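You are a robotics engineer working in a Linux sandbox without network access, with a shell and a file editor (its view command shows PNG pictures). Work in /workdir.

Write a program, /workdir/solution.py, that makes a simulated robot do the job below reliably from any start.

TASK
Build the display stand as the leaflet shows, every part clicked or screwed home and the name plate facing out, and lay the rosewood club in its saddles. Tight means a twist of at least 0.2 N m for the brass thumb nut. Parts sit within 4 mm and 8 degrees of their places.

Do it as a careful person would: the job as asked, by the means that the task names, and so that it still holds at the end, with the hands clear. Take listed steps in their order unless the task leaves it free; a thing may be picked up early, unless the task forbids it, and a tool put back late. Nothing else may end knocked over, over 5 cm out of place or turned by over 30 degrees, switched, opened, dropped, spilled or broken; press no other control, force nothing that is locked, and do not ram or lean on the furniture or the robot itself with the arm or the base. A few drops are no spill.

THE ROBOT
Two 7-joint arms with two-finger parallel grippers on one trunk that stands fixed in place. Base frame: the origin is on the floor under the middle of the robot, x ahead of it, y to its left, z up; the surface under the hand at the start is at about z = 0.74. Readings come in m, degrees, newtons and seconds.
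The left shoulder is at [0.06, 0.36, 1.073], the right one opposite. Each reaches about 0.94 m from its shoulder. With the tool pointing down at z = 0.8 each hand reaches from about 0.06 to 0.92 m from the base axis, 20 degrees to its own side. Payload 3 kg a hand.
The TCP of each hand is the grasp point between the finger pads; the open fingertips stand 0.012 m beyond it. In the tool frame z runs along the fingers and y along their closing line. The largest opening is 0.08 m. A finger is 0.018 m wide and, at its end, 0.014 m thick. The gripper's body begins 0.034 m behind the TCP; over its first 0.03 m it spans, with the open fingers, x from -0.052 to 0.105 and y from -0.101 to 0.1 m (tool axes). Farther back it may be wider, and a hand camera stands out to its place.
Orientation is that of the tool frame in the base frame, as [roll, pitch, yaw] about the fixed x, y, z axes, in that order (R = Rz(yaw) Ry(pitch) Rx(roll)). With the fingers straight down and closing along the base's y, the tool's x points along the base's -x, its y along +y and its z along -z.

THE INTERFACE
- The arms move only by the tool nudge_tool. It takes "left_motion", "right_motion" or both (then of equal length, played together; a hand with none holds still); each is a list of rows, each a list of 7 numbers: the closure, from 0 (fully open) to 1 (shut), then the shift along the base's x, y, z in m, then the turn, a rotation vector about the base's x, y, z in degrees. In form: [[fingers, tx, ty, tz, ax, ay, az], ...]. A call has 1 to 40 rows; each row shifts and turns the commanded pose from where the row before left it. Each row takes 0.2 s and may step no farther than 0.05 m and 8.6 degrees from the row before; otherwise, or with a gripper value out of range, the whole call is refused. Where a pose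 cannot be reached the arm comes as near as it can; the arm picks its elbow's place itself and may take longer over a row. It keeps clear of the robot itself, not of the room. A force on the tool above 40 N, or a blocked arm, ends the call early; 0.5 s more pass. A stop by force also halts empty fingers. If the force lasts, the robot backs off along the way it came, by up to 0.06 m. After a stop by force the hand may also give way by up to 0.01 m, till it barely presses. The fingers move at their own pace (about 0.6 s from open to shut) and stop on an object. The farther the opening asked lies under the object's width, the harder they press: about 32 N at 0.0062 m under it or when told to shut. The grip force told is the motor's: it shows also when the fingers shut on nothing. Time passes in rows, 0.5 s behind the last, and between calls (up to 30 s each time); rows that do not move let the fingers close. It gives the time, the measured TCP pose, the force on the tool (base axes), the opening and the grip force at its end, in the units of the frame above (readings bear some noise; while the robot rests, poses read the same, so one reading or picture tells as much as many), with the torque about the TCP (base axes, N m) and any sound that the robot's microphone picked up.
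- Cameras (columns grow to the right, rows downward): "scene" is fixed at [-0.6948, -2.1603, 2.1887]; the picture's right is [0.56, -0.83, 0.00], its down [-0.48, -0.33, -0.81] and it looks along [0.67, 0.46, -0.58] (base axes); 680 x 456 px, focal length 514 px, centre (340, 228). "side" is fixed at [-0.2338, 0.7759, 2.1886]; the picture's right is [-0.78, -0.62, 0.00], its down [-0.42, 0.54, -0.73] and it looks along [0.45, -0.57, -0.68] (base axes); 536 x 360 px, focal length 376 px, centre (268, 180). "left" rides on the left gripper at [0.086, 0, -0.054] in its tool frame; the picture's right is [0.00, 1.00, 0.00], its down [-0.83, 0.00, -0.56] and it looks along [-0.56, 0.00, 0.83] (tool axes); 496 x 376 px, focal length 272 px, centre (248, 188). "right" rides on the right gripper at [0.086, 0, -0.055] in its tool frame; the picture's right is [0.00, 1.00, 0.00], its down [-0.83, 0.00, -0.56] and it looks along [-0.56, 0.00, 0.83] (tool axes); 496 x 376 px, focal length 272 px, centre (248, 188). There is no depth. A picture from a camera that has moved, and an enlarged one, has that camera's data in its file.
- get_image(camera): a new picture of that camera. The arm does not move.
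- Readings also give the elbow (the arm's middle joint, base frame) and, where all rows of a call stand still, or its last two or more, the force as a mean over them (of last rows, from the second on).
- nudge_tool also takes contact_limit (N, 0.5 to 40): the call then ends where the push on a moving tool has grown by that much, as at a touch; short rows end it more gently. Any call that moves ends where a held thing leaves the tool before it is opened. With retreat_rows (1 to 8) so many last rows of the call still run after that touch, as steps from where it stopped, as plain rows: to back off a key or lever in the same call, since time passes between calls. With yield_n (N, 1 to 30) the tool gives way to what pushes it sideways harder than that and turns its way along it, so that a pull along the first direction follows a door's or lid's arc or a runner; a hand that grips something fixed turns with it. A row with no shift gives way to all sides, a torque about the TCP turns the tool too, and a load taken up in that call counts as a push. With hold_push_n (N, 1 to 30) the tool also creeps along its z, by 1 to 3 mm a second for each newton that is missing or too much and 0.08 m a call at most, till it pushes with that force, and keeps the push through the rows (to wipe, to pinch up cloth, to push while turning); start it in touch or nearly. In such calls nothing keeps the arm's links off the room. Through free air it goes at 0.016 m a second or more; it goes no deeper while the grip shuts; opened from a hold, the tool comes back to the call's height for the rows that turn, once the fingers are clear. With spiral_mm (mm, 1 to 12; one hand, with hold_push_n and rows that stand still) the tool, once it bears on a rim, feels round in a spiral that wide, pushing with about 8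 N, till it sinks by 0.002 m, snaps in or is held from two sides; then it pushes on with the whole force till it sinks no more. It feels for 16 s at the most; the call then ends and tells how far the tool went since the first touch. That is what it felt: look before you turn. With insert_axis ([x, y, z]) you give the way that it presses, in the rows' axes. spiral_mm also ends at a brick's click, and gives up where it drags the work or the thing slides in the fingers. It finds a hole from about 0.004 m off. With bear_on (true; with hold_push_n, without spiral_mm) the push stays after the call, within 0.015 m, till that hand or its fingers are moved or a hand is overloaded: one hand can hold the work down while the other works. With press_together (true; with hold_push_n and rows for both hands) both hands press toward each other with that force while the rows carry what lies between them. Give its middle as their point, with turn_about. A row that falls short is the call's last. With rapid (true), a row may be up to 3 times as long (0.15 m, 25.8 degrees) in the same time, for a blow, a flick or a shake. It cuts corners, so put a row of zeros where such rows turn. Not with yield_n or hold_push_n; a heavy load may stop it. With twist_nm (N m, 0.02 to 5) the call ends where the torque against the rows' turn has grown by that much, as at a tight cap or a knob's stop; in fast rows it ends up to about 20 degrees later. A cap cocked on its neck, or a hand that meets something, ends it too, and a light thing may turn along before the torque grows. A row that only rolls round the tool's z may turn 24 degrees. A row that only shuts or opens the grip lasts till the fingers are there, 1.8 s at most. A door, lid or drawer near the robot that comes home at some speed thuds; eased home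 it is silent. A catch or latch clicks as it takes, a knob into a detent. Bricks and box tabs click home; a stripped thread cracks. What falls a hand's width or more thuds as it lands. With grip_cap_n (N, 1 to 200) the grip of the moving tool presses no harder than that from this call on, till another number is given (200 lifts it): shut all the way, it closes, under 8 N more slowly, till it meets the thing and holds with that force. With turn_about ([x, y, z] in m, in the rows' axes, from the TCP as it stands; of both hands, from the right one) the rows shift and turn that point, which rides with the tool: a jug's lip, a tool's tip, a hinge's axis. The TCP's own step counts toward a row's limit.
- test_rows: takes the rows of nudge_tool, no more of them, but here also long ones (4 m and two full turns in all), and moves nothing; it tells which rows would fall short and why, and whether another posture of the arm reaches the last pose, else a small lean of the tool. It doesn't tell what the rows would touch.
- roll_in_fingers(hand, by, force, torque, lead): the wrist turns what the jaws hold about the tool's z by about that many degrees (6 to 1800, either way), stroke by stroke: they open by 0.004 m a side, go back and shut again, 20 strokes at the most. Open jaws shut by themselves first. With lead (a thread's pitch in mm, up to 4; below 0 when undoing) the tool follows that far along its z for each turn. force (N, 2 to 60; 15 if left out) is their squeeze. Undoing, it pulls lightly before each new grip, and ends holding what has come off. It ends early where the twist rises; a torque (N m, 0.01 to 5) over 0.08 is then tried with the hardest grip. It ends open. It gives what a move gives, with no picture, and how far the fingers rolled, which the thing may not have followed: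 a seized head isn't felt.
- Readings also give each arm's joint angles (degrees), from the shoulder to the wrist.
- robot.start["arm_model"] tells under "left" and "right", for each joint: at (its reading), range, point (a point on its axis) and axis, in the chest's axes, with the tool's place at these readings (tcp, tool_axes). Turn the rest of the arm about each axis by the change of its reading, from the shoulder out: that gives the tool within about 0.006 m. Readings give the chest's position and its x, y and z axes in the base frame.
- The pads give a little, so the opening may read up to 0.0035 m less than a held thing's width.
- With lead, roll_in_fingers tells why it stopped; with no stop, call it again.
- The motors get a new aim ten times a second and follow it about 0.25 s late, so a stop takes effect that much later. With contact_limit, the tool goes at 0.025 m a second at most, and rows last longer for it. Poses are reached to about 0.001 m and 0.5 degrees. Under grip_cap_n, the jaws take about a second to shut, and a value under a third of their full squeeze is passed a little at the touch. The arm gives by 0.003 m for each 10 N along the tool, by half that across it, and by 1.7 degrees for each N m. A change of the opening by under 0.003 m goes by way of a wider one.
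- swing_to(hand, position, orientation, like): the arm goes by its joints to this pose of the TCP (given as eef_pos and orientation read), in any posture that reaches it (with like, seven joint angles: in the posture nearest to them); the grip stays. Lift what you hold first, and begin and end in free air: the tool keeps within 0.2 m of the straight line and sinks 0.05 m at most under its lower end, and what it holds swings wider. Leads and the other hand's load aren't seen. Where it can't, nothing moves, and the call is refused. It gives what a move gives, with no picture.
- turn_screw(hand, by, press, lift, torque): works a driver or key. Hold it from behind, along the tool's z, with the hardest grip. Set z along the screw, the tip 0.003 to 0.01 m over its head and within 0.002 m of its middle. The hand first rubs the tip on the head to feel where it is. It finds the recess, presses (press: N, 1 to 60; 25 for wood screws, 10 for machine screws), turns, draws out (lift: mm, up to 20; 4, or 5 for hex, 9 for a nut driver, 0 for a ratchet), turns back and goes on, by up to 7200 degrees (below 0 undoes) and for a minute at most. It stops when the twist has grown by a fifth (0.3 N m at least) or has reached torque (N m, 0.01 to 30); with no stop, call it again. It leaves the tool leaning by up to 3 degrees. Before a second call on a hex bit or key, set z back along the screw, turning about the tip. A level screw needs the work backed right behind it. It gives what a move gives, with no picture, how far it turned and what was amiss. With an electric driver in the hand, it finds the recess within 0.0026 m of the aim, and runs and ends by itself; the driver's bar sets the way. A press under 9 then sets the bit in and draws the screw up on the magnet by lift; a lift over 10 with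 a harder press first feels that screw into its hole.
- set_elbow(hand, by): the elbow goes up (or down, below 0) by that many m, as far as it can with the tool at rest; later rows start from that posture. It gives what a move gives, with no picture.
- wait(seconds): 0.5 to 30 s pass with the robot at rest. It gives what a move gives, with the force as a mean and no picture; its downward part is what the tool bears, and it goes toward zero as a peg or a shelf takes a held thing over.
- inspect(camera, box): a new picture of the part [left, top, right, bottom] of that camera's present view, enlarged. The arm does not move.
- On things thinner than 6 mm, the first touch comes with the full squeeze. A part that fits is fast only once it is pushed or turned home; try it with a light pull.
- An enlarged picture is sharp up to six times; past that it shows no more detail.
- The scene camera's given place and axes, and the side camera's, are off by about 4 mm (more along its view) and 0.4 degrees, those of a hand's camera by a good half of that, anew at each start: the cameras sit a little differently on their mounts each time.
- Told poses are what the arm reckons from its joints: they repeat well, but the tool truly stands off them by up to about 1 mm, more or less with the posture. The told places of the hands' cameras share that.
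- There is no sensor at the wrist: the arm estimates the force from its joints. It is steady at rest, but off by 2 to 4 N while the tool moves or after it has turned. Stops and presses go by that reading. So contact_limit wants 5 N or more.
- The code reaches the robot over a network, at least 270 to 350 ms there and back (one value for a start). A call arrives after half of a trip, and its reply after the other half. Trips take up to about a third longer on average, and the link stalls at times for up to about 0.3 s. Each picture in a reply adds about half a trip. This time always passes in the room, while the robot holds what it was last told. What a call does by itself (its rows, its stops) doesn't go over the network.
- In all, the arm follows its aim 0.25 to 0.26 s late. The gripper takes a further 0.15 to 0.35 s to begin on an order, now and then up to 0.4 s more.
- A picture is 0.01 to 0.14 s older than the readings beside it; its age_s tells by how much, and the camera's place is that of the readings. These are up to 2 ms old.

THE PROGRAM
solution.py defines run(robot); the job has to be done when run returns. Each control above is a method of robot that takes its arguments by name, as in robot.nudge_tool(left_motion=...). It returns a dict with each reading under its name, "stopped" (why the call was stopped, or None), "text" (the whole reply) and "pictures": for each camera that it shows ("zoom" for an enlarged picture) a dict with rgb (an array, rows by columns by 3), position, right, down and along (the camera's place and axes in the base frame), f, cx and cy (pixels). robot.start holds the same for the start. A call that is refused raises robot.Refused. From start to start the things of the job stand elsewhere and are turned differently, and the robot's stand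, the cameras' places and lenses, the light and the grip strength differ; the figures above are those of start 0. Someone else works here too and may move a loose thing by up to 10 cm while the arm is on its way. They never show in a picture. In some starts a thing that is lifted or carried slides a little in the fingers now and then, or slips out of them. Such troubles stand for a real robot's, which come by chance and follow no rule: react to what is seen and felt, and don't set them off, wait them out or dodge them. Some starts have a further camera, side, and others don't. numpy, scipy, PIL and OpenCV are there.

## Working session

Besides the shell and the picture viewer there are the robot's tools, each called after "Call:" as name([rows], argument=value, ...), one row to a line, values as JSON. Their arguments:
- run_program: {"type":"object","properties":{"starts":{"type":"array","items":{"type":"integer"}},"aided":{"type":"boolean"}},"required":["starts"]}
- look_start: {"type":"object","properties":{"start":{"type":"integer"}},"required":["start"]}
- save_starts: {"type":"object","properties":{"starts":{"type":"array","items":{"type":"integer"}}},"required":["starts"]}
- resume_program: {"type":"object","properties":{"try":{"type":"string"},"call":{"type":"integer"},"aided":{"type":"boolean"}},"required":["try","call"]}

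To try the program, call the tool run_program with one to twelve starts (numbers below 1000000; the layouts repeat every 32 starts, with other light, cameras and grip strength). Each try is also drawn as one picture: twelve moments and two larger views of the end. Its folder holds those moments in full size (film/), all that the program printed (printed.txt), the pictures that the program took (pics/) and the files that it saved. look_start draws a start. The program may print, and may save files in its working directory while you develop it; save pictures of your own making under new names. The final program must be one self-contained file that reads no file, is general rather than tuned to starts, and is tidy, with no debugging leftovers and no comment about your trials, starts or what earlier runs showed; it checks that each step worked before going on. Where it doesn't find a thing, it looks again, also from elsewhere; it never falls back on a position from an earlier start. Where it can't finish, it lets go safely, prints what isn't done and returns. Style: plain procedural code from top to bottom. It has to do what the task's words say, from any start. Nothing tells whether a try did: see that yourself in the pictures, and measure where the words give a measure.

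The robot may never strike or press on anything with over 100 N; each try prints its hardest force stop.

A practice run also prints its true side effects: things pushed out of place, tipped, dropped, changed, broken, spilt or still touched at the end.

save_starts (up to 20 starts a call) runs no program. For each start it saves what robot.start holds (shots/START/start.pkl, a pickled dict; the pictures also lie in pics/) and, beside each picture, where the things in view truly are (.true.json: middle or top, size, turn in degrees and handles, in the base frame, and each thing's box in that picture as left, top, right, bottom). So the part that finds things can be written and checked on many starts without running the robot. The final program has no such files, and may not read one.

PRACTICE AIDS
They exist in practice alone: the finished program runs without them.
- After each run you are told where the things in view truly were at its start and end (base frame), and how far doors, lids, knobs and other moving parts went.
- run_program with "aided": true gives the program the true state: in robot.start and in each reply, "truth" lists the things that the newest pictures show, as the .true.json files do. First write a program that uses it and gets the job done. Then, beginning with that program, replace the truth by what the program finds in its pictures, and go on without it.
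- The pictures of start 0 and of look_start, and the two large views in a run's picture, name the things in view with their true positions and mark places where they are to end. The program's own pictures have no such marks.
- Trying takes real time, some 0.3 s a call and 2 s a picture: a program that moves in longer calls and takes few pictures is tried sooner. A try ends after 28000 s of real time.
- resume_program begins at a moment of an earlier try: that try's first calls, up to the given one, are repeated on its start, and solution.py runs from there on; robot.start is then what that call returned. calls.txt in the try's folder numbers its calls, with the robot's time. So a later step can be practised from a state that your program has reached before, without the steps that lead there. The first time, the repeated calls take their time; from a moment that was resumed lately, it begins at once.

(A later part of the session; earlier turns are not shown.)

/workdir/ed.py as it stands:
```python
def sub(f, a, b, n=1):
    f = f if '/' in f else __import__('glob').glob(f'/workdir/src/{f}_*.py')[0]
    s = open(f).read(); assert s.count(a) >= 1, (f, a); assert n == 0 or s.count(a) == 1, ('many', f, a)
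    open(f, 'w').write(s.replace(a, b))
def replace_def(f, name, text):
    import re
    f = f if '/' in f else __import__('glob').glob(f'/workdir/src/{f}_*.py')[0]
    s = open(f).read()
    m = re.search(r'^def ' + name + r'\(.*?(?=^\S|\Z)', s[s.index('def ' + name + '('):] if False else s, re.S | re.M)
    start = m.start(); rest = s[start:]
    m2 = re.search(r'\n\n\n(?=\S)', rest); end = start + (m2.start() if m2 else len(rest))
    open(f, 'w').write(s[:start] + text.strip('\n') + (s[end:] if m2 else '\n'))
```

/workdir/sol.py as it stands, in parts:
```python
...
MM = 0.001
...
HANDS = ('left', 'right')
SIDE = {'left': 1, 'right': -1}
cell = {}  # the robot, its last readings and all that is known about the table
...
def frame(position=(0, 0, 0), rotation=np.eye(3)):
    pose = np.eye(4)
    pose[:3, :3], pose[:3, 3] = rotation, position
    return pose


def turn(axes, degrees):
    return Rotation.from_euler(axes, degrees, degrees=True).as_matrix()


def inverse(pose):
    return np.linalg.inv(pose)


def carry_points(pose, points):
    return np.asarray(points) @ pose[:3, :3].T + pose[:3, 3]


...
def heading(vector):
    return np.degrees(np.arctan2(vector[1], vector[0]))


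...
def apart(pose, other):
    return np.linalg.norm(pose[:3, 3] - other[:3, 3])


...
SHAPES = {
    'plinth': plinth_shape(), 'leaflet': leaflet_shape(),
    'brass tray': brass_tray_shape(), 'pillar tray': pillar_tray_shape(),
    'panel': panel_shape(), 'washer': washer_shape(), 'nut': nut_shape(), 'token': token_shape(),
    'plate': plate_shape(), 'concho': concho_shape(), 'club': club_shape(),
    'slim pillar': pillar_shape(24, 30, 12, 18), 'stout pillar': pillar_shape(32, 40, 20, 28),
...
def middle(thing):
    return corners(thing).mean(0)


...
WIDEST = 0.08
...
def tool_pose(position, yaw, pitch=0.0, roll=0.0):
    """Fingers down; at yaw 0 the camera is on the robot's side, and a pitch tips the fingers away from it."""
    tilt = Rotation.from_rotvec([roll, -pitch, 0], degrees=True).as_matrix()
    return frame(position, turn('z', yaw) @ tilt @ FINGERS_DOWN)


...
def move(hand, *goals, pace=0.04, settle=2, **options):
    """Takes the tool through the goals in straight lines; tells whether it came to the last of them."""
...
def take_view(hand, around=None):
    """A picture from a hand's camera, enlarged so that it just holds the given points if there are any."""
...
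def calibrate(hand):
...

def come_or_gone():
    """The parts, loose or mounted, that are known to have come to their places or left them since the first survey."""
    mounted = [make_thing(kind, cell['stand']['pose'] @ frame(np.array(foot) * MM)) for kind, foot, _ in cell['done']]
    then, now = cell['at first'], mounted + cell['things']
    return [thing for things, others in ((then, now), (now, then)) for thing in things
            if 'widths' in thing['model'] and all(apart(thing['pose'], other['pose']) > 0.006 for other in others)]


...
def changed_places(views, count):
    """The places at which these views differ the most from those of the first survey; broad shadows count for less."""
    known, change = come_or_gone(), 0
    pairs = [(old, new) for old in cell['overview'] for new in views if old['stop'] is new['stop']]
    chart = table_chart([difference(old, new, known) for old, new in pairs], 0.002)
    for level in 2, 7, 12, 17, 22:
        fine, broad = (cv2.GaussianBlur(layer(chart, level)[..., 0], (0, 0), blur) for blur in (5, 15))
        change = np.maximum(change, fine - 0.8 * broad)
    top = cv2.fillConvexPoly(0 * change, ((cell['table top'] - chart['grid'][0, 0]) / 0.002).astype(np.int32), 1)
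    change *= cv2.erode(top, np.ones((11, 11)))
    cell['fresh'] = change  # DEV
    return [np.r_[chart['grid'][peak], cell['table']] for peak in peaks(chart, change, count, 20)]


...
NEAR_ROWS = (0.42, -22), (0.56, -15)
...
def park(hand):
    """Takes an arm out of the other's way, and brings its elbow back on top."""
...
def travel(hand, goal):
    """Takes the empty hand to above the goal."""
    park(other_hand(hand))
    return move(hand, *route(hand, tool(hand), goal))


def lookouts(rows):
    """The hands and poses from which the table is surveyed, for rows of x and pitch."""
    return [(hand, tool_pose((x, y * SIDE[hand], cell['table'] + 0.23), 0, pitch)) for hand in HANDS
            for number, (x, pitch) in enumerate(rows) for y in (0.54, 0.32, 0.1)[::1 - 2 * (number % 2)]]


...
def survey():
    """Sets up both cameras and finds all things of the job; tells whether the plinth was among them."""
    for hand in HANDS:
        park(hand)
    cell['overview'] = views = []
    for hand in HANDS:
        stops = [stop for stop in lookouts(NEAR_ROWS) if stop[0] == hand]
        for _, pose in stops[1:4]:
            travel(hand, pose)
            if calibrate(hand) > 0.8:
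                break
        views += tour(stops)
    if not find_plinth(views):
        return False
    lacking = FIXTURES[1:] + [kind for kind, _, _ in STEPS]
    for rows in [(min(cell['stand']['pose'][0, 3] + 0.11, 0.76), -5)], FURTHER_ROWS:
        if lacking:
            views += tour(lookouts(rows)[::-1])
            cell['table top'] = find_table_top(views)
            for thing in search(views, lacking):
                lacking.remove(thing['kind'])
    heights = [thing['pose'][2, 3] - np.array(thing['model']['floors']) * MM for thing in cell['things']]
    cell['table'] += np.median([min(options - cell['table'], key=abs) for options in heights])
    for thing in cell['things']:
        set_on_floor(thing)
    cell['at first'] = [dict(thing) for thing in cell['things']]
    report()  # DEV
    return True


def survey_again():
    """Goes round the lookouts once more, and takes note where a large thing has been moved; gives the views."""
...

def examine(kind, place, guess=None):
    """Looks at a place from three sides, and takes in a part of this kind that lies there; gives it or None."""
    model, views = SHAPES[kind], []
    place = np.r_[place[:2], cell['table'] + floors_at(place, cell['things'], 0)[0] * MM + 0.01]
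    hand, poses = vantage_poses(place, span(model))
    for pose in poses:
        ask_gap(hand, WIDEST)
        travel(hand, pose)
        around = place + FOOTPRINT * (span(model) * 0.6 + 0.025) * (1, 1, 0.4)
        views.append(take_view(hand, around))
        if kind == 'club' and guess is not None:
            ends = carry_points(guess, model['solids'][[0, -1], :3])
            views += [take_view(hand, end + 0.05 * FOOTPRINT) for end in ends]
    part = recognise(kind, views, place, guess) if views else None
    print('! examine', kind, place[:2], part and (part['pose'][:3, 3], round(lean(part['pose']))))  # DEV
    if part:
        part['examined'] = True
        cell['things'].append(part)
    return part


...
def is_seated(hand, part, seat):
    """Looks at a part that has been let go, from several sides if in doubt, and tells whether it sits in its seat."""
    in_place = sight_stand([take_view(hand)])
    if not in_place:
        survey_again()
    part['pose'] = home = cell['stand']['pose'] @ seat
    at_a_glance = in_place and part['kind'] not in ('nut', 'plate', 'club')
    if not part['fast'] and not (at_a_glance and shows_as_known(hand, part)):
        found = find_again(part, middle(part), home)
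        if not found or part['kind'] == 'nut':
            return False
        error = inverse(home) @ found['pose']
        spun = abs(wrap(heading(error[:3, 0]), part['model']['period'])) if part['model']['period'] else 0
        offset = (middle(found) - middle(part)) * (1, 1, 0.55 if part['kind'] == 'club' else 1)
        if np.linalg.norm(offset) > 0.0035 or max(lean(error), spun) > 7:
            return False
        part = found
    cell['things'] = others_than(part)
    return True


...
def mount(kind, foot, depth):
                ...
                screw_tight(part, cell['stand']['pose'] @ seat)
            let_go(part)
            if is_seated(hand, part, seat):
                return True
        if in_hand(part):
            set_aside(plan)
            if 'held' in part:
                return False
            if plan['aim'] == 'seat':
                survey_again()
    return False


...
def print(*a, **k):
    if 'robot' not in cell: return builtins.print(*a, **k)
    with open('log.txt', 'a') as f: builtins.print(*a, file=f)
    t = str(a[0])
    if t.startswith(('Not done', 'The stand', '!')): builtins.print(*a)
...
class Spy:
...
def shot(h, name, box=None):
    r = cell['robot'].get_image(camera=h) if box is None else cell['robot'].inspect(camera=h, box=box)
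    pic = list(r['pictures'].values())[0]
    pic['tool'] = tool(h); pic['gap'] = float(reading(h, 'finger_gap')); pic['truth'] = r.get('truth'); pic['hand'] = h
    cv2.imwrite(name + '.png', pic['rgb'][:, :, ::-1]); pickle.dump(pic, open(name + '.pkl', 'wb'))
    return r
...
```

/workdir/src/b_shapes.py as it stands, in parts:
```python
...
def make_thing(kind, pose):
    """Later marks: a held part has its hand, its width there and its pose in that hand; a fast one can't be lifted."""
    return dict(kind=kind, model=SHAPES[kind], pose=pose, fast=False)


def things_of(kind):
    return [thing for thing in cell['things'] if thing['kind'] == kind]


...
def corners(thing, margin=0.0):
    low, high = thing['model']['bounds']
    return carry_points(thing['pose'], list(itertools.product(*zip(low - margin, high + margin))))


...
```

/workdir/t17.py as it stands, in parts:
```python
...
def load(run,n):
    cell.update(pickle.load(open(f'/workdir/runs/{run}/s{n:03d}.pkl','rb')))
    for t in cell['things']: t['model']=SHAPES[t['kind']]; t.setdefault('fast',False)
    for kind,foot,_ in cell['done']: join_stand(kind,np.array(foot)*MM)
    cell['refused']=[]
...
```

```bash
cd /workdir && python - <<'E'
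from ed import *
replace_def('e', 'come_or_gone', '''
def loose_and_mounted():
    mounted = [make_thing(kind, cell['stand']['pose'] @ frame(np.array(foot) * MM)) for kind, foot, _ in cell['done']]
    return mounted + [dict(thing) for thing in cell['things']]


def come_or_gone():
    """The parts that are known to have come to their places or left them since the overview was taken."""
    then, now = cell['at first'], loose_and_mounted()
    return [thing for things, others in ((then, now), (now, then)) for thing in things
            if 'widths' in thing['model'] and all(apart(thing['pose'], other['pose']) > 0.006 for other in others)]
''')
sub('e', "differ the most from those of the first survey;", "differ the most from those of the overview;")
sub('g', "    cell['at first'] = [dict(thing) for thing in cell['things']]\n", "    cell['at first'] = loose_and_mounted()\n")
sub('g', '''def examine(kind, place, guess=None):''', '''def find_stand_again():
    """Surveys the table for the stand; if that has been shifted, later changes are told from the new views."""
    before, views = dict(cell['stand']), survey_again()
    if np.abs(corners(before) - corners(cell['stand'])).max() > 0.006:
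        cell['overview'], cell['at first'] = views, loose_and_mounted()


def examine(kind, place, guess=None):''')
sub('h', """    if not in_place:
        survey_again()""", """    if not in_place:
        find_stand_again()""")
sub('h', """            if plan['aim'] == 'seat':
                survey_again()""", """            if plan['aim'] == 'seat':
                find_stand_again()""")
E
grep -h "JUDGE" runs/03[0-4]*/log.txt | grep -o "club off [^']*" | sort | uniq -c | head -40; for d in runs/034_*; do echo $d; grep -A30 "STEP club" $d/log.txt | grep -E "plan|look club|lowered|recognise|truth rose|truth walnut|stand plinth" | cut -c1-170; done 2>&1 | head -120
```

```text
      1 club off [   2.3 -193.6  -91.1] tilt 0 spin -1.0
      1 club off [  -9.3 -172.7  -91.1] tilt 0 spin -6.0
      1 club off [  28.2 -183.1  -91.1] tilt 0 spin -1.0
      1 club off [  37.9 -148.5  -91.1] tilt 0 spin 4.0
      1 club off [ -25.9 -120.6  -85.1] tilt 2 spin -4.0
      1 club off [ -26.7 -135.1 -105.1] tilt 146 spin -15.0
      1 club off [ 1.6  1.  -3.1] tilt 3 spin 0.0
      1 club off [ 100.  -348.2  -90.1] tilt 5 spin 49.0
      1 club off [-1.7  2.1  0.9] tilt 0 spin 0.0
      1 club off [-11.3  -5.2   3.9] tilt 10 spin -1.0
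      1 club off [-2.9  1.8  0.9] tilt 0 spin -1.0
      1 club off [0.9 2.8 0.9] tilt 3 spin 0.0
      1 club off [2.3 1.4 0.9] tilt 0 spin 0.0
      1 club off [2.7 1.2 0.9] tilt 0 spin -1.0
runs/034_start160
      recognise club v152 share 0.64 rating 215.70 moved [-0.5  0.6  1.2] [0.  0.  0.1]
  plan left seat 0.11 [ 0.5077 -0.0089  0.7414] [-90.  10.  -0.] [0.6991 0.0124 0.8326] [-94.  10.   0.] 0
      look club v153 share 0.68 rating 0.68 moved [ 0.3 -0.4 -0.6] [-0.   0.3 -0.1]
      look club v154 share 0.77 rating 0.77 moved [-0.1 -0.1 -0.5] [-0.   0.4 -0. ]
      stand plinth v157 share 0.55 rating 0.55 moved [-2.3  1.1  0.8] [0.  0.2 0.2]
    lowered [ 0.9  0.1 -1.4]
        truth rosewood club [0.701, 0.014, 0.866] yaw -94.0 tilt 0
      stand plinth v158 share 0.65 rating 0.65 moved [ 1.5 -1.3 -1.3] [-0.  0.  0.]
      recognise club v167 share 0.67 rating 243.68 moved [-0.7  2.9 -1.8] [ 0.3 -0.2 -0.2]
runs/034_start161
      recognise club v158 share 0.75 rating 288.54 moved [-0.4 -0.1  1.2] [ 0.   0.  -0.3]
  plan right seat 0.27 [ 0.5463 -0.0661  0.7413] [90.  0.  8.] [ 0.7273 -0.0365  0.8331] [89. -0.  8.] 0
      look club v159 share 0.92 rating 0.92 moved [-0.   1.  -0.5] [-0.1  0.2 -0.1]
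      look club v160 share 0.89 rating 0.89 moved [-0.1 -0.3 -0.2] [ 0.  0. -0.]
      stand plinth v163 share 0.75 rating 0.75 moved [-0.3 -0.6 -0.8] [-0.2  0.2 -0.2]
    lowered [-0.3 -0.1  1.4]
        truth rosewood club [0.728, -0.042, 0.866] yaw -92.0 tilt 0
      stand plinth v164 share 0.68 rating 0.68 moved [ 0.  -0.1  0.3] [0.1 0.  0.1]
      recognise club v173 share 0.65 rating 230.67 moved [5.3 0.7 0.3] [-0.  -0.2 -0.9]
  plan right seat 0.11 [ 0.7274 -0.0418  0.8329] [ 88. -10.   0.] [ 0.7268 -0.0365  0.8327] [ 89. -10.   0.] 0
      look club v174 share 0.73 rating 0.73 moved [-0.1  0.3  0. ] [-0.   0.   0.2]
      look club v175 share 0.72 rating 0.72 moved [-0.1  0.4  0. ] [-0.  -0.1 -0. ]
      stand plinth v176 share 0.72 rating 0.72 moved [ 0.   0.1 -0.5] [ 0.   0.  -0.1]
      stand plinth v178 share 0.70 rating 0.70 moved [-0.3  0.2  0.3] [-0.1  0.2  0.1]
    lowered [-0.1  0.1  1.1]
        truth rosewood club [0.727, -0.037, 0.866] yaw -91.0 tilt 0
      stand plinth v179 share 0.65 rating 0.65 moved [-0.   0.1  0.9] [ 0.1 -0.2  0.1]
      recognise club v188 share 0.70 rating 266.78 moved [-0.  -1.4  0.4] [-0.8  0.  -0. ]
runs/034_start162
      recognise club v123 share 0.71 rating 259.31 moved [-1.6 -0.8  1.2] [0.  0.  0.1]
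  plan left seat 0.02 [0.4579 0.1425 0.7416] [-90.  -0.   0.] [0.6002 0.1594 0.8321] [-90.   0.   0.] 0
      look club v124 share 0.71 rating 0.71 moved [-0.5  0.2 -0.4] [-0.  -0.  -0.1]
      look club v125 share 0.75 rating 0.75 moved [ 0.3 -0.3 -0.7] [-0.1  0.3 -0. ]
      stand plinth v126 share 0.69 rating 0.69 moved [0.1 0.8 0.3] [ 0.   0.2 -0.3]
      stand plinth v128 share 0.75 rating 0.75 moved [-0.5 -0.1 -0. ] [-0.1 -0.1 -0.1]
    lowered [0.4 0.5 0.5]
        truth rosewood club [0.601, 0.158, 0.866] yaw -91.0 tilt 0
      stand plinth v129 share 0.68 rating 0.68 moved [ 0.5 -0.2 -0.2] [0.1 0.1 0.1]
      recognise club v138 share 0.64 rating 208.71 moved [-0.2  1.2  1.2] [ 0.6 -0.2 -0.2]
runs/034_start163
      recognise club v132 share 0.71 rating 251.56 moved [-2.7 -0.1  1.2] [ 0.  -0.   0.1]
  plan left seat 0.1 [0.5582 0.0437 0.7411] [-90.  -0.   0.] [0.7099 0.0575 0.8322] [-87.   0.   0.] 0
      look club v133 share 0.73 rating 0.73 moved [-0.3 -0.6 -0.3] [-0.  -0.1 -0. ]
      look club v134 share 0.70 rating 0.70 moved [ 0.3  0.1 -0.4] [-0.1  0.2  0. ]
      stand plinth v135 share 0.73 rating 0.73 moved [ 0.   0.3 -0.7] [-0.1  0.2  0.1]
      stand plinth v137 share 0.74 rating 0.74 moved [ 0.1  0.1 -0.4] [-0.1 -0.2 -0.1]
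    lowered [0.2 0.5 1.6]
        truth rosewood club [0.711, 0.054, 0.866] yaw -87.0 tilt 0
      stand plinth v138 share 0.72 rating 0.72 moved [-0.3 -0.1  0.7] [0.1 0.  0.1]
      recognise club v147 share 0.66 rating 203.19 moved [0.3 1.  2.3] [-0.5 -0.4 -0.4]
runs/034_start164
      recognise club v123 share 0.68 rating 242.09 moved [-0.9  0.5  1.2] [0.  0.  0.1]
  plan left seat 0.0 [0.4857 0.0437 0.7415] [-91.  -0.   0.] [0.6662 0.0553 0.8326] [-91.   0.   0.] 0
      look club v124 share 0.65 rating 0.65 moved [-0.1 -0.2 -0.6] [-0.   0.3 -0.1]
      look club v125 share 0.73 rating 0.73 moved [ 0.1  0.2 -0.5] [-0.1  0.3  0. ]
      stand plinth v126 share 0.69 rating 0.69 moved [-0.4 -0.4 -0.1] [0.1 0.1 0.2]
      stand plinth v128 share 0.75 rating 0.75 moved [ 0.  -0.1  0.4] [-0.2  0.  -0.1]
    lowered [ 0.3  0.  -0.5]
        truth rosewood club [0.666, 0.054, 0.866] yaw -91.0 tilt 0
      stand plinth v129 share 0.66 rating 0.66 moved [ 0.   0.2 -0.5] [0.2 0.  0.1]
      recognise club v138 share 0.68 rating 236.40 moved [-0.1  0.7  0.3] [ 0.1 -0.3 -0.1]
runs/034_start165
      recognise club v135 share 0.71 rating 261.85 moved [-0.7 -0.   1.2] [0.  0.  0.1]
  plan left seat 0.17 [0.5564 0.0492 0.7416] [-90.  10.   0.] [0.7344 0.0824 0.8322] [-88.  10.  -0.] 0
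      look club v136 share 0.75 rating 0.75 moved [ 0.5 -0.  -0.5] [-0.   0.4 -0. ]
      look club v137 share 0.82 rating 0.82 moved [-0.2  0.1 -0.4] [0.  0.4 0.1]
      stand plinth v138 share 0.68 rating 0.68 moved [-0.7  0.6 -0.2] [0.  0.2 0.1]
      stand plinth v140 share 0.79 rating 0.79 moved [ 0.1  0.2 -0.3] [ 0.  -0.1 -0.1]
    lowered [ 0.1 -0.5  0.5]
        truth rosewood club [0.734, 0.082, 0.866] yaw -88.0 tilt 0
      stand plinth v141 share 0.77 rating 0.77 moved [-0.2 -0.3  0.1] [ 0.1 -0.   0.2]
      recognise club v150 share 0.66 rating 204.28 moved [-1.   0.   1.4] [-1.5 -0.4 -0.4]
runs/034_start166
runs/034_start167
      recognise club v161 share 0.79 rating 275.97 moved [0.8 0.1 1.2] [0.  0.  0.1]
  plan right seat 1.3 [ 0.6079 -0.0105  0.7415] [ 90. -20.  -8.] [0.7743 0.0047 0.8325] [ 92. -20.  -8.] 0
      look club v162 share 0.84 rating 0.84 moved [-1.2  0.2 -0.5] [ 0.  -0.  -0.1]
      look club v163 share 0.87 rating 0.87 moved [-0.3  0.2 -0.6] [-0.1  0.3 -0.1]
      stand plinth v164 share 0.73 rating 0.73 moved [0.  0.2 0. ] [-0.   0.3  0. ]
      stand plinth v166 share 0.72 rating 0.72 moved [-0.  -0.  -0.1] [ 0.2  0.1 -0.1]
    lowered [0.  0.5 0.4]
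        truth rosewood club [0.774, 0.004, 0.866] yaw -88.0 tilt 0
      stand plinth v167 share 0.73 rating 0.73 moved [-0.2  0.1  0.1] [-0.2 -0.1  0.1]
      recognise club v176 share 0.71 rating 272.90 moved [-0.3 -0.7  1. ] [ 0.7 -0.2  0.1]
runs/034_start168
      recognise club v130 share 0.80 rating 312.15 moved [-1.3 -0.3  1.2] [-0. -0.  0.]
  plan left seat 0.0 [0.4521 0.0464 0.7411] [-91.  -0.   0.] [0.6213 0.0727 0.8318] [-94.   0.  -0.] 0
      look club v131 share 0.76 rating 0.76 moved [-0.5 -0.1 -0.3] [-0.   0.1 -0.1]
      look club v132 share 0.83 rating 0.83 moved [ 0.  -0.  -0.1] [0.  0.4 0. ]
      stand plinth v133 share 0.78 rating 0.78 moved [0.3 0.1 0.1] [ 0.2  0.1 -0. ]
      stand plinth v135 share 0.83 rating 0.83 moved [-0.4  0.6  0.4] [-0.  -0.  -0.2]
    lowered [ 0.7 -0.5  0.6]
        truth rosewood club [0.622, 0.07, 0.866] yaw -94.0 tilt 0
      stand plinth v136 share 0.79 rating 0.79 moved [ 0.4 -0.8 -0.4] [ 0.  -0.1  0.3]
      recognise club v145 share 0.69 rating 257.16 moved [0.5 2.1 0.3] [ 1.  -0.2 -0. ]
runs/034_start169
      recognise club v127 share 0.72 rating 245.85 moved [-0.6 -1.2  1.2] [ 0. -0.  0.]
  plan left seat 0.11 [ 0.4992 -0.0155  0.7412] [-90.  10.  -0.] [0.6676 0.0319 0.8314] [-94.  10.  -0.] 0
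      look club v128 share 0.56 rating 0.56 moved [-0.3  0.1 -0.5] [-0.1 -0.   0. ]
      look club v129 share 0.72 rating 0.72 moved [ 0.1 -0.  -0.8] [-0.1  0.2 -0.1]
      stand plinth v132 share 0.65 rating 0.65 moved [-0.8  1.6  1.8] [ 0.1  0.  -0.2]
    lowered [ 0.3 -0.4 -0.8]
        truth rosewood club [0.672, 0.03, 0.866] yaw -95.0 tilt 0
      stand plinth v133 share 0.69 rating 0.69 moved [ 1.2 -0.9 -1.3] [ 0.1 -0.   0.1]
      recognise club v142 share 0.53 rating 146.29 moved [0.3 2.8 1.6] [-2.  -0.2 -0.4]
  plan left seat 0.0 [0.671  0.031  0.8336] [-95.   0.  -2.] [0.6682 0.0315 0.8319] [-94.   0.   0.] 0
      look club v143 share 0.58 rating 0.58 moved [ 0.  -0.4 -0.3] [ 0.   0.2 -0. ]
      look club v144 share 0.65 rating 0.65 moved [-0.1  0.  -0.7] [-0.   0.3 -0. ]
      stand plinth v145 share 0.64 rating 0.64 moved [ 0.  -0.1  0.2] [ 0.   0.  -0.1]
      stand plinth v147 share 0.73 rating 0.73 moved [-0.1 -0.  -0.5] [-0.2 -0.1  0. ]
    lowered [0.3 0.4 0.1]
      stand plinth v148 share 0.69 rating 0.69 moved [ 0.2 -0.   0.4] [ 0.1  0.1 -0.1]
      recognise club v157 share 0.54 rating 154.93 moved [0.5 1.7 1.7] [ 1.9 -0.4  0.5]
```

```bash
cd /workdir && ls shots | head -40 | tr '\n' ' '; ls shots/0 shots/0/pics 2>/dev/null; python - <<'E'
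import json,glob
f=sorted(glob.glob('shots/*/pics/*scene.true.json'))[0]
T=json.load(open(f))
T=T if isinstance(T,list) else T.get('things',T)
for t in T: print(str(t)[:260])
E
```

```text
0 1 10 11 12 13 14 15 16 17 18 19 2 20 21 22 23 24 25 26 27 28 29 3 30 31 4 5 6 7 8 9 shots/0:
pics
start.pkl

shots/0/pics:
000_left.json
000_left.png
000_left.true.json
000_right.json
000_right.png
000_right.true.json
000_scene.json
000_scene.png
000_scene.true.json
000_side.json
000_side.png
000_side.true.json
{'name': 'walnut plinth', 'centre': [0.69, -0.01, 0.764], 'size': [0.47, 0.14, 0.048], 'yaw': -94.0, 'tilt': 0, 'foot_top_z': [0.74, 0.788], 'box': [118, 170, 192, 210]}
{'name': 'red leather panel', 'centre': [0.633, -0.33, 0.755], 'size': [0.23, 0.052, 0.008], 'yaw': 0.0, 'tilt': 0, 'foot_top_z': [0.751, 0.759], 'box': [165, 199, 207, 225]}
{'name': 'wooden token', 'centre': [0.659, 0.505, 0.751], 'size': [0.036, 0.036, 0.022], 'yaw': 173.0, 'tilt': 0, 'foot_top_z': [0.74, 0.762], 'box': [87, 161, 94, 167]}
{'name': 'silver washer', 'centre': [0.474, -0.339, 0.748], 'size': [0.036, 0.036, 0.009], 'yaw': -89.0, 'tilt': 0, 'foot_top_z': [0.744, 0.753], 'box': [159, 226, 167, 231]}
{'name': 'name plate', 'centre': [0.493, 0.352, 0.764], 'size': [0.11, 0.006, 0.04], 'yaw': -90.0, 'tilt': 0, 'foot_top_z': [0.744, 0.784], 'box': [72, 176, 87, 187]}
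{'name': 'silver washer', 'centre': [0.531, -0.512, 0.744], 'size': [0.036, 0.036, 0.009], 'yaw': -38.0, 'tilt': 0, 'foot_top_z': [0.74, 0.749], 'box': [193, 233, 201, 238]}
{'name': 'rosewood club', 'centre': [0.508, -0.01, 0.774], 'size': [0.499, 0.09, 0.07], 'yaw': -90.0, 'tilt': 0, 'foot_top_z': [0.737, 0.81], 'box': [95, 186, 159, 221]}
{'name': 'slim pillar', 'centre': [0.535, 0.373, 0.781], 'size': [0.024, 0.03, 0.074], 'yaw': 56.0, 'tilt': 0, 'foot_top_z': [0.744, 0.818], 'box': [79, 168, 88, 181]}
{'name': 'brass thumb nut', 'centre': [0.463, -0.4, 0.752], 'size': [0.027, 0.027, 0.017], 'yaw': -9.0, 'tilt': 0, 'foot_top_z': [0.744, 0.761]}
{'name': 'brass thumb nut', 'centre': [0.429, -0.192, 0.748], 'size': [0.027, 0.027, 0.017], 'yaw': 115.0, 'tilt': 0, 'foot_top_z': [0.74, 0.757]}
{'name': 'silver concho', 'centre': [0.413, -0.395, 0.753], 'size': [0.028, 0.028, 0.027], 'yaw': 25.0, 'tilt': 0, 'foot_top_z': [0.74, 0.767]}
{'name': 'stout pillar', 'centre': [0.539, 0.477, 0.777], 'size': [0.032, 0.04, 0.074], 'yaw': -26.0, 'tilt': 0, 'foot_top_z': [0.74, 0.814], 'box': [68, 162, 78, 177]}
{'name': 'small saddle', 'centre': [0.633, 0.402, 0.756], 'size': [0.03, 0.058, 0.025], 'yaw': -90.0, 'tilt': 0, 'foot_top_z': [0.744, 0.769], 'box': [91, 165, 104, 174]}
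{'name': 'silver concho', 'centre': [0.42, -0.502, 0.753], 'size': [0.028, 0.028, 0.027], 'yaw': 46.0, 'tilt': 0, 'foot_top_z': [0.74, 0.767], 'box': [173, 242, 180, 248]}
{'name': 'large saddle', 'centre': [0.623, 0.32, 0.756], 'size': [0.056, 0.096, 0.025], 'yaw': -90.0, 'tilt': 0, 'foot_top_z': [0.744, 0.769], 'box': [94, 169, 116, 182]}
{'name': 'brass tray', 'centre': [0.608, -0.372, 0.747], 'size': [0.18, 0.33, 0.015], 'yaw': -90.0, 'tilt': 0, 'foot_top_z': [0.74, 0.755], 'box': [150, 197, 225, 241]}
```

View /workdir/start0/pics/000_right.png

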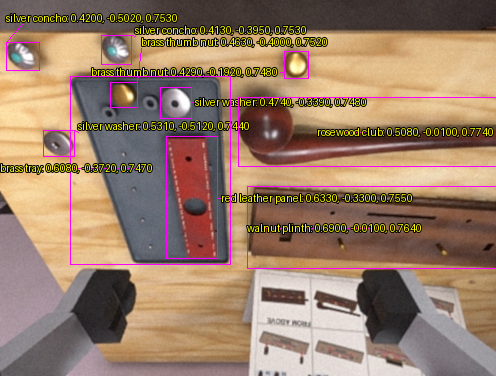

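```bash
cd /workdir && ls pics | head; ls runs | head -30 | tr '\n' ' '; ls runs/001* runs/002* 2>/dev/null | head -60; grep -l -i leaflet *.py | head -20
```

```text
020_start66 021_start64 021_start72 021_start75 021_start77 022_start75 022_start77 023_start75 023_start77 024_start103 024_start77 024_start85 024_start86 025_start103 026_start103 027_start103 028_start103 029_start103 030_start102 030_start103 030_start104 030_start77 030_start85 030_start92 030_start96 030_start98 031_start129 031_start131 031_start133 031_start136 maps.py
sol.py
solution.py
t25.py
t4.py
t5.py
t6.py
t9.py
```

```bash
cd /workdir && ls runs | wc -l; du -sh runs; df -h /workdir | tail -1; cat > x_leaf.py <<'E'
def run(robot):
    chest = np.array(robot.start['chest position'])
    cell.update(robot=Spy(robot), reading=robot.start, things=[], done=[], refused=[], clicks=0, table=0.74,
                mount={}, lens={}, opening=dict.fromkeys(HANDS, WIDEST),
                shoulder={hand: chest + (0.06, 0.36 * SIDE[hand], 0) for hand in HANDS})
    survey()
    L = things_of('leaflet')[0]
    face = carry_points(L['pose'], [0, -0.03, 0.13]); hand = 'left' if face[1] > 0 else 'right'
    n = 0
    for back, up, pitch in (0.2, 0.02, 55), (0.2, 0.08, 70):
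        pose = tool_pose(face + (-back, 0, up), 0, pitch)
        travel(hand, pose); move(hand, pose)
        shot(hand, f'leaf{n}'); n += 1
        f, size = cell['lens'][hand]
        for xs in (-210, -70), (-70, 70), (70, 210):
            for (y0, z0), (y1, z1) in ((-96, 3), (-29, 134)), ((-29, 134), (38, 265)):
                pts = carry_points(L['pose'], np.array([(x, y, z) for x in xs for y, z in ((y0, z0), (y1, z1))]) * MM)
                v = take_view(hand, pts); cv2.imwrite(f'leaf{n}.png', v['image'][:, :, ::-1]); n += 1
        break
E
python build.py dev x_leaf.py; cat build.py
```

```text
59
8.1G	runs
/dev/vda        252G  9.7G   72G  12% /
import sys,glob,re
# build.py final | build.py dev [extra files...]
mode=sys.argv[1]
files=sorted(glob.glob('/workdir/src/[a-z]_*.py'))
parts=[open(f).read().rstrip('\n') for f in files]
if mode!='final': parts+= [open('/workdir/src/dev_tools.py').read()]+[open(f).read() for f in sys.argv[2:]]
text='\n\n\n'.join(parts)+'\n'
if mode=='final': text=''.join(l for l in text.splitlines(True) if not l.rstrip().endswith('# DEV'))
open('/workdir/solution.py' if mode!='lib' else '/workdir/sol.py','w').write(text)
```

Call:
run_program(starts=[4], aided=true)

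```text
start 4: the program ran to its end; ended at 142 s after 62 calls; force stops 0; side effects: none; picture: runs/035_start4/film.png
truly, at the start (base frame, m): walnut plinth middle [0.658, 0.031, 0.764], turned -91.0 degrees; red leather panel middle [0.633, -0.28, 0.755], turned 0.0 degrees; wooden token middle [0.545, 0.425, 0.755], turned -10.0 degrees; silver washer middle [0.778, -0.21, 0.744], turned 49.0 degrees; name plate middle [0.502, 0.415, 0.764], turned -94.0 degrees; silver washer middle [0.659, -0.457, 0.744], turned 21.0 degrees; rosewood club middle [0.485, 0.042, 0.774], turned -91.0 degrees; slim pillar middle [0.762, 0.573, 0.777], turned -22.0 degrees; brass thumb nut middle [0.733, -0.375, 0.752], turned -34.0 degrees; brass thumb nut middle [0.723, -0.465, 0.748], turned -83.0 degrees; silver concho middle [0.473, -0.459, 0.753], turned -119.0 degrees; stout pillar middle [0.773, 0.276, 0.777], turned 82.0 degrees; small saddle middle [0.772, 0.169, 0.752], turned 15.0 degrees; silver concho middle [0.567, -0.456, 0.753], turned 115.0 degrees; large saddle middle [0.63, 0.373, 0.756], turned -94.0 degrees; brass tray middle [0.608, -0.322, 0.747], turned -90.0 degrees
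truly, at the end (base frame, m): walnut plinth middle [0.658, 0.031, 0.764], turned -91.0 degrees; red leather panel middle [0.633, -0.28, 0.755], turned 0.0 degrees; wooden token middle [0.545, 0.425, 0.755], turned -10.0 degrees; silver washer middle [0.778, -0.21, 0.744], turned 49.0 degrees; name plate middle [0.502, 0.415, 0.764], turned -94.0 degrees; silver washer middle [0.659, -0.457, 0.744], turned 21.0 degrees; rosewood club middle [0.485, 0.042, 0.774], turned -91.0 degrees; slim pillar middle [0.762, 0.573, 0.777], turned -22.0 degrees; brass thumb nut middle [0.723, -0.465, 0.748], turned -83.0 degrees; silver concho middle [0.473, -0.459, 0.753], turned -119.0 degrees; stout pillar middle [0.773, 0.276, 0.777], turned 82.0 degrees; small saddle middle [0.772, 0.169, 0.752], turned 15.0 degrees; silver concho middle [0.567, -0.456, 0.753], turned 115.0 degrees; large saddle middle [0.63, 0.373, 0.756], turned -94.0 degrees; leaflet middle [0.928, 0.04, 0.873], turned -90.0 degrees; brass tray middle [0.608, -0.322, 0.747], turned -90.0 degrees
[ WARN:0@124.045] global loadsave.cpp:1063 imwrite_ Unsupported depth image for selected encoder is fallbacked to CV_8U.
```

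```bash
cd /workdir && python - <<'E'
import cv2, numpy as np
ims=[cv2.imread(f'runs/035_start4/leaf{n}.png') for n in (2,4,6,1,3,5)]
cv2.imwrite('m.png', np.vstack([np.hstack(ims[:3]),np.hstack(ims[3:])]))
E
```

```text
(no output)
```

View /workdir/m.png

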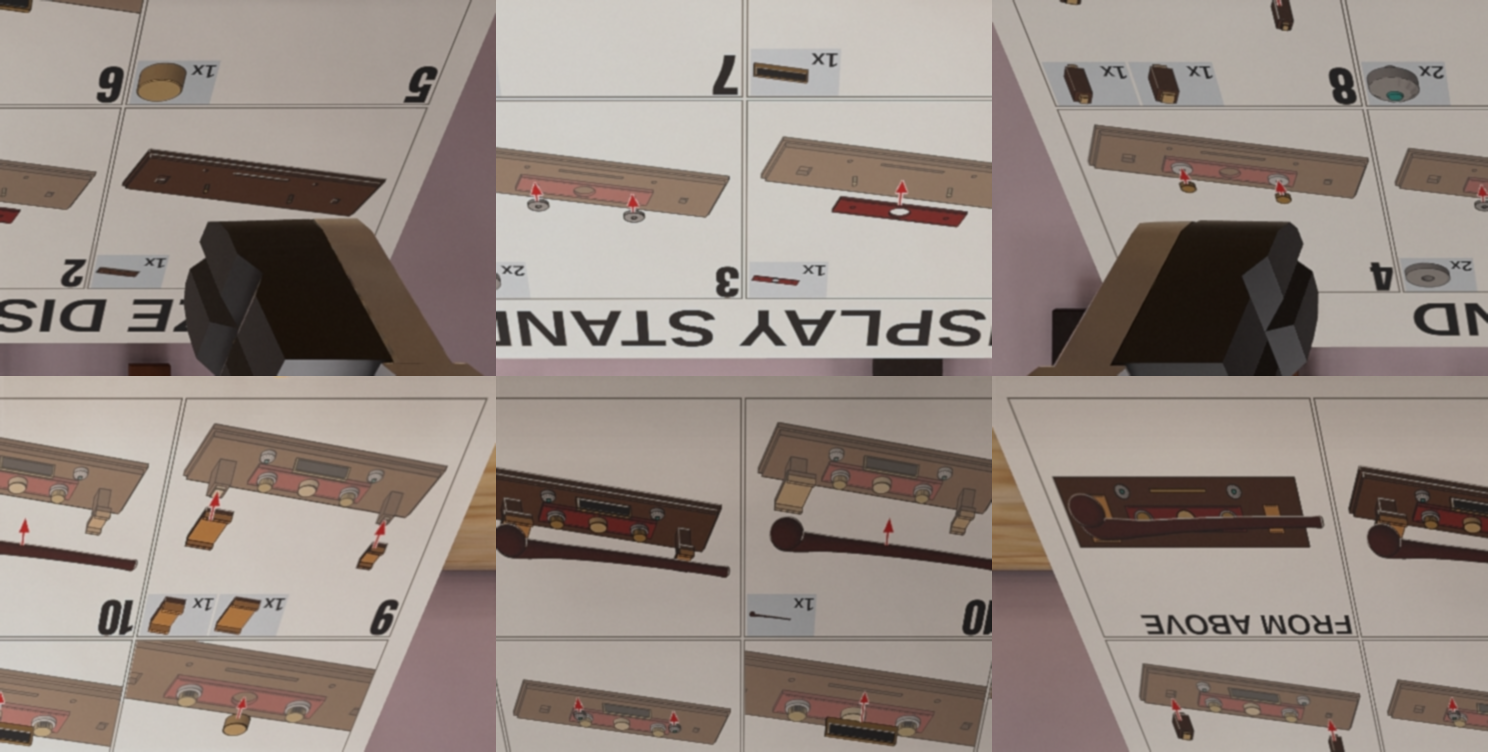

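```bash
cd /workdir && python build.py lib && cat > t28.py <<'E'
from sol import *
import glob,sys
for d in sorted(sum([glob.glob('runs/'+a+'*') for a in sys.argv[1:]],[])):
    R=[pickle.load(open(f,'rb')) for f in sorted(glob.glob(d+'/n*_recognise.pkl'))]
    R=[r for r in R if r['thing']['kind']=='club']
    if not R or R[-1]['pose'][2,3]<0.8: continue
    out=[]
    for r in (R[0],R[-1]):
        T=None
        for n in r['views']:
            T=(T or [])+(pickle.load(open(f"{d}/v{n:03d}.pkl",'rb'))['truth'] or [])
        c=[t for t in T if t['name']=='rosewood club'][-1]; p=[t for t in T if t['name']=='walnut plinth']
        st=[o for o in r['others'] if o['kind']=='plinth'][0]['pose']
        e=(middle(dict(r['thing'],pose=r['pose']))-c['centre'])@st[:3,:3]*1e3
        out.append(e.round(1))
    es=(st[:3,3]-p[-1]['centre'])@st[:3,:3]*1e3
    into=inverse(frame([*p[-1]['centre'][:2],0.764],turn('z',heading(st[:3,0]))))
    true=carry_points(into,c['centre'])*1e3; est=carry_points(inverse(st),middle(dict(r['thing'],pose=r['pose'])))*1e3
    print(d[5:],'club err first',out[0],'last',out[1],'stand err',es.round(1),'true rel',true.round(1),'est rel',est.round(1))
print(SHAPES['club']['bounds'].mean(0)*1e3, SHAPES['club']['bounds']*1e3)
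E
python t28.py 031 032 033 034
```

```text
032_start137 club err first [ 0.5  0.5 -1. ] last [-111.    42.1  -58.3] stand err [-0.6  0.5  0. ] true rel [-34.4   3.3 105. ] est rel [-145.1   44.8   46.6]
032_start143 club err first [ 0.1 -0.7 -2.5] last [ 0.3  0.8 -2.2] stand err [-0.5  0.5 -0.1] true rel [-24.6   9.2 102. ] est rel [-23.9   9.6  99.9]
032_start149 club err first [ 0.5 -0.9 -2. ] last [-0.7 -1.2 -1.4] stand err [-0.9  0.2 -0.1] true rel [-26.1   9.8 102. ] est rel [-26.    8.6 100.6]
032_start152 club err first [ 0.2 -2.1 -1.9] last [34.  35.1 23.4] stand err [ 0.3 -1.1 -0.4] true rel [ -49.4 -112.2   16. ] est rel [-15.6 -76.   39.3]
033_start130 club err first [-3.3  0.9 -1.1] last [-3.1  1.  -1.5] stand err [-1.7  1.5  0.1] true rel [-21.5   9.2  98. ] est rel [-22.8   8.6  96.4]
034_start160 club err first [-0.6 -0.6  0.5] last [ 0.7  0.4 -2.5] stand err [-0.3 -0.3  0.2] true rel [-24.7  10.4 102. ] est rel [-23.9  10.9  99.3]
034_start161 club err first [-0.4  0.   0.4] last [-0.4 -1.2  0.9] stand err [-0.5  0.3  1.4] true rel [-23.1   8.6 102. ] est rel [-23.    7.3 101.5]
034_start162 club err first [-2.  -0.4  0.7] last [-0.8  0.2  0.5] stand err [1.5 0.3 0.3] true rel [-21.    8.9 102. ] est rel [-23.3   9.  102.3]
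034_start163 club err first [-3.2  0.1  0.3] last [-3.2  0.4  1.2] stand err [-0.6  0.3 -0.2] true rel [-20.5   9.3 102. ] est rel [-23.    9.5 103.4]
034_start164 club err first [-1.2  0.3  0.6] last [-1.3 -0.  -0.1] stand err [-1.2  1.   0.5] true rel [-23.1   9.7 102. ] est rel [-23.3   8.8 101.4]
034_start165 club err first [-0.8  0.1  0.7] last [-1.7  1.3  0.4] stand err [-0.2  0.3 -0.1] true rel [-22.7   8.  102. ] est rel [-24.3   9.1 102.5]
034_start167 club err first [ 0.9 -0.4  0.6] last [-0.6 -0.7  0.7] stand err [0.2 0.8 0.7] true rel [-22.7   8.9 102. ] est rel [-23.5   7.1 102.1]
034_start168 club err first [-1.9 -0.3  0.2] last [-1.6 -0.1 -0.8] stand err [ 0.5 -0.1 -0.1] true rel [-20.7   9.6 102. ] est rel [-22.6   9.7 101.4]
034_start169 club err first [-1.  -1.2  0.3] last [ 1.6 -1.5  0.9] stand err [ 1.5 -0.   0. ] true rel [-22.9  10.2 102. ] est rel [-22.7   8.8 102.8]
[ 0.45   -0.3012 33.104 ] [[-249.7     -45.7      -1.192 ]
 [ 250.6      45.0975   67.4   ]]
```

```bash
cd /workdir && cat > x_leaf.py <<'E'
def run(robot):
    chest = np.array(robot.start['chest position'])
    cell.update(robot=Spy(robot), reading=robot.start, things=[], done=[], refused=[], clicks=0, table=0.74,
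                mount={}, lens={}, opening=dict.fromkeys(HANDS, WIDEST),
                shoulder={hand: chest + (0.06, 0.36 * SIDE[hand], 0) for hand in HANDS})
    hand = 'right'; park('left'); travel(hand, lookouts(NEAR_ROWS)[8][1]); calibrate(hand)
    L = frame((0.928, 0.04, 0.74), turn('z', -90))
    face = carry_points(L, [0.15, -0.07, 0.05])
    n = 0
    for back, up, pitch in (0.15, 0.13, 30), (0.17, 0.11, 40):
        pose = tool_pose(face + (-back, 0, up), 0, pitch)
        travel(hand, pose); move(hand, pose)
        shot(hand, f'leaf{n}'); n += 1
        for xs in (105, 205), (105, 155), (155, 205):
            pts = carry_points(L, np.array([(x, y, z) for x in xs for y, z in ((-81, 32), (-66, 62))]) * MM)
            v = take_view(hand, pts); cv2.imwrite(f'leaf{n}.png', v['image'][:, :, ::-1].astype(np.uint8)); n += 1
E
python build.py dev x_leaf.py
```

```text
(no output)
```

Call:
run_program(starts=[4], aided=true)

```text
start 4: the program ran to its end; ended at 28 s after 20 calls; force stops 0; side effects: none; picture: runs/036_start4/film.png
truly, at the start (base frame, m): walnut plinth middle [0.658, 0.031, 0.764], turned -91.0 degrees; red leather panel middle [0.633, -0.28, 0.755], turned 0.0 degrees; wooden token middle [0.545, 0.425, 0.755], turned -10.0 degrees; silver washer middle [0.778, -0.21, 0.744], turned 49.0 degrees; name plate middle [0.502, 0.415, 0.764], turned -94.0 degrees; silver washer middle [0.659, -0.457, 0.744], turned 21.0 degrees; rosewood club middle [0.485, 0.042, 0.774], turned -91.0 degrees; slim pillar middle [0.762, 0.573, 0.777], turned -22.0 degrees; brass thumb nut middle [0.733, -0.375, 0.752], turned -34.0 degrees; brass thumb nut middle [0.723, -0.465, 0.748], turned -83.0 degrees; silver concho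 middle [0.473, -0.459, 0.753], turned -119.0 degrees; stout pillar middle [0.773, 0.276, 0.777], turned 82.0 degrees; small saddle middle [0.772, 0.169, 0.752], turned 15.0 degrees; silver concho middle [0.567, -0.456, 0.753], turned 115.0 degrees; large saddle middle [0.63, 0.373, 0.756], turned -94.0 degrees; brass tray middle [0.608, -0.322, 0.747], turned -90.0 degrees
truly, at the end (base frame, m): walnut plinth middle [0.658, 0.031, 0.764], turned -91.0 degrees; red leather panel middle [0.633, -0.28, 0.755], turned 0.0 degrees; wooden token middle [0.545, 0.425, 0.755], turned -10.0 degrees; silver washer middle [0.778, -0.21, 0.744], turned 49.0 degrees; name plate middle [0.502, 0.415, 0.764], turned -94.0 degrees; rosewood club middle [0.485, 0.042, 0.774], turned -91.0 degrees; slim pillar middle [0.762, 0.573, 0.777], turned -22.0 degrees; stout pillar middle [0.773, 0.276, 0.777], turned 82.0 degrees; small saddle middle [0.772, 0.169, 0.752], turned 15.0 degrees; large saddle middle [0.63, 0.373, 0.756], turned -94.0 degrees; brass tray middle [0.608, -0.322, 0.747], turned -90.0 degrees; leaflet middle [0.928, 0.04, 0.873], turned -90.0 degrees; pillar tray middle [0.617, 0.406, 0.748], turned -94.0 degrees; brown carton back bottom flap middle [0.684, -0.045, 0.457], turned to 0.0 degrees (shut 90.0, open 0.0)
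truly, parts that move: brown carton back bottom flap turns from 90 (shut) to 0 (open) degrees: 0 at the start, 0 to 0 on the way, 0 at the end
```

```bash
cd /workdir && python - <<'E'
import cv2, numpy as np
ims=[cv2.imread(f'runs/036_start4/leaf{n}.png') for n in range(8)]
cv2.imwrite('m.png', np.vstack([np.hstack(ims[:4]),np.hstack(ims[4:])]))
E
```

```text
(no output)
```

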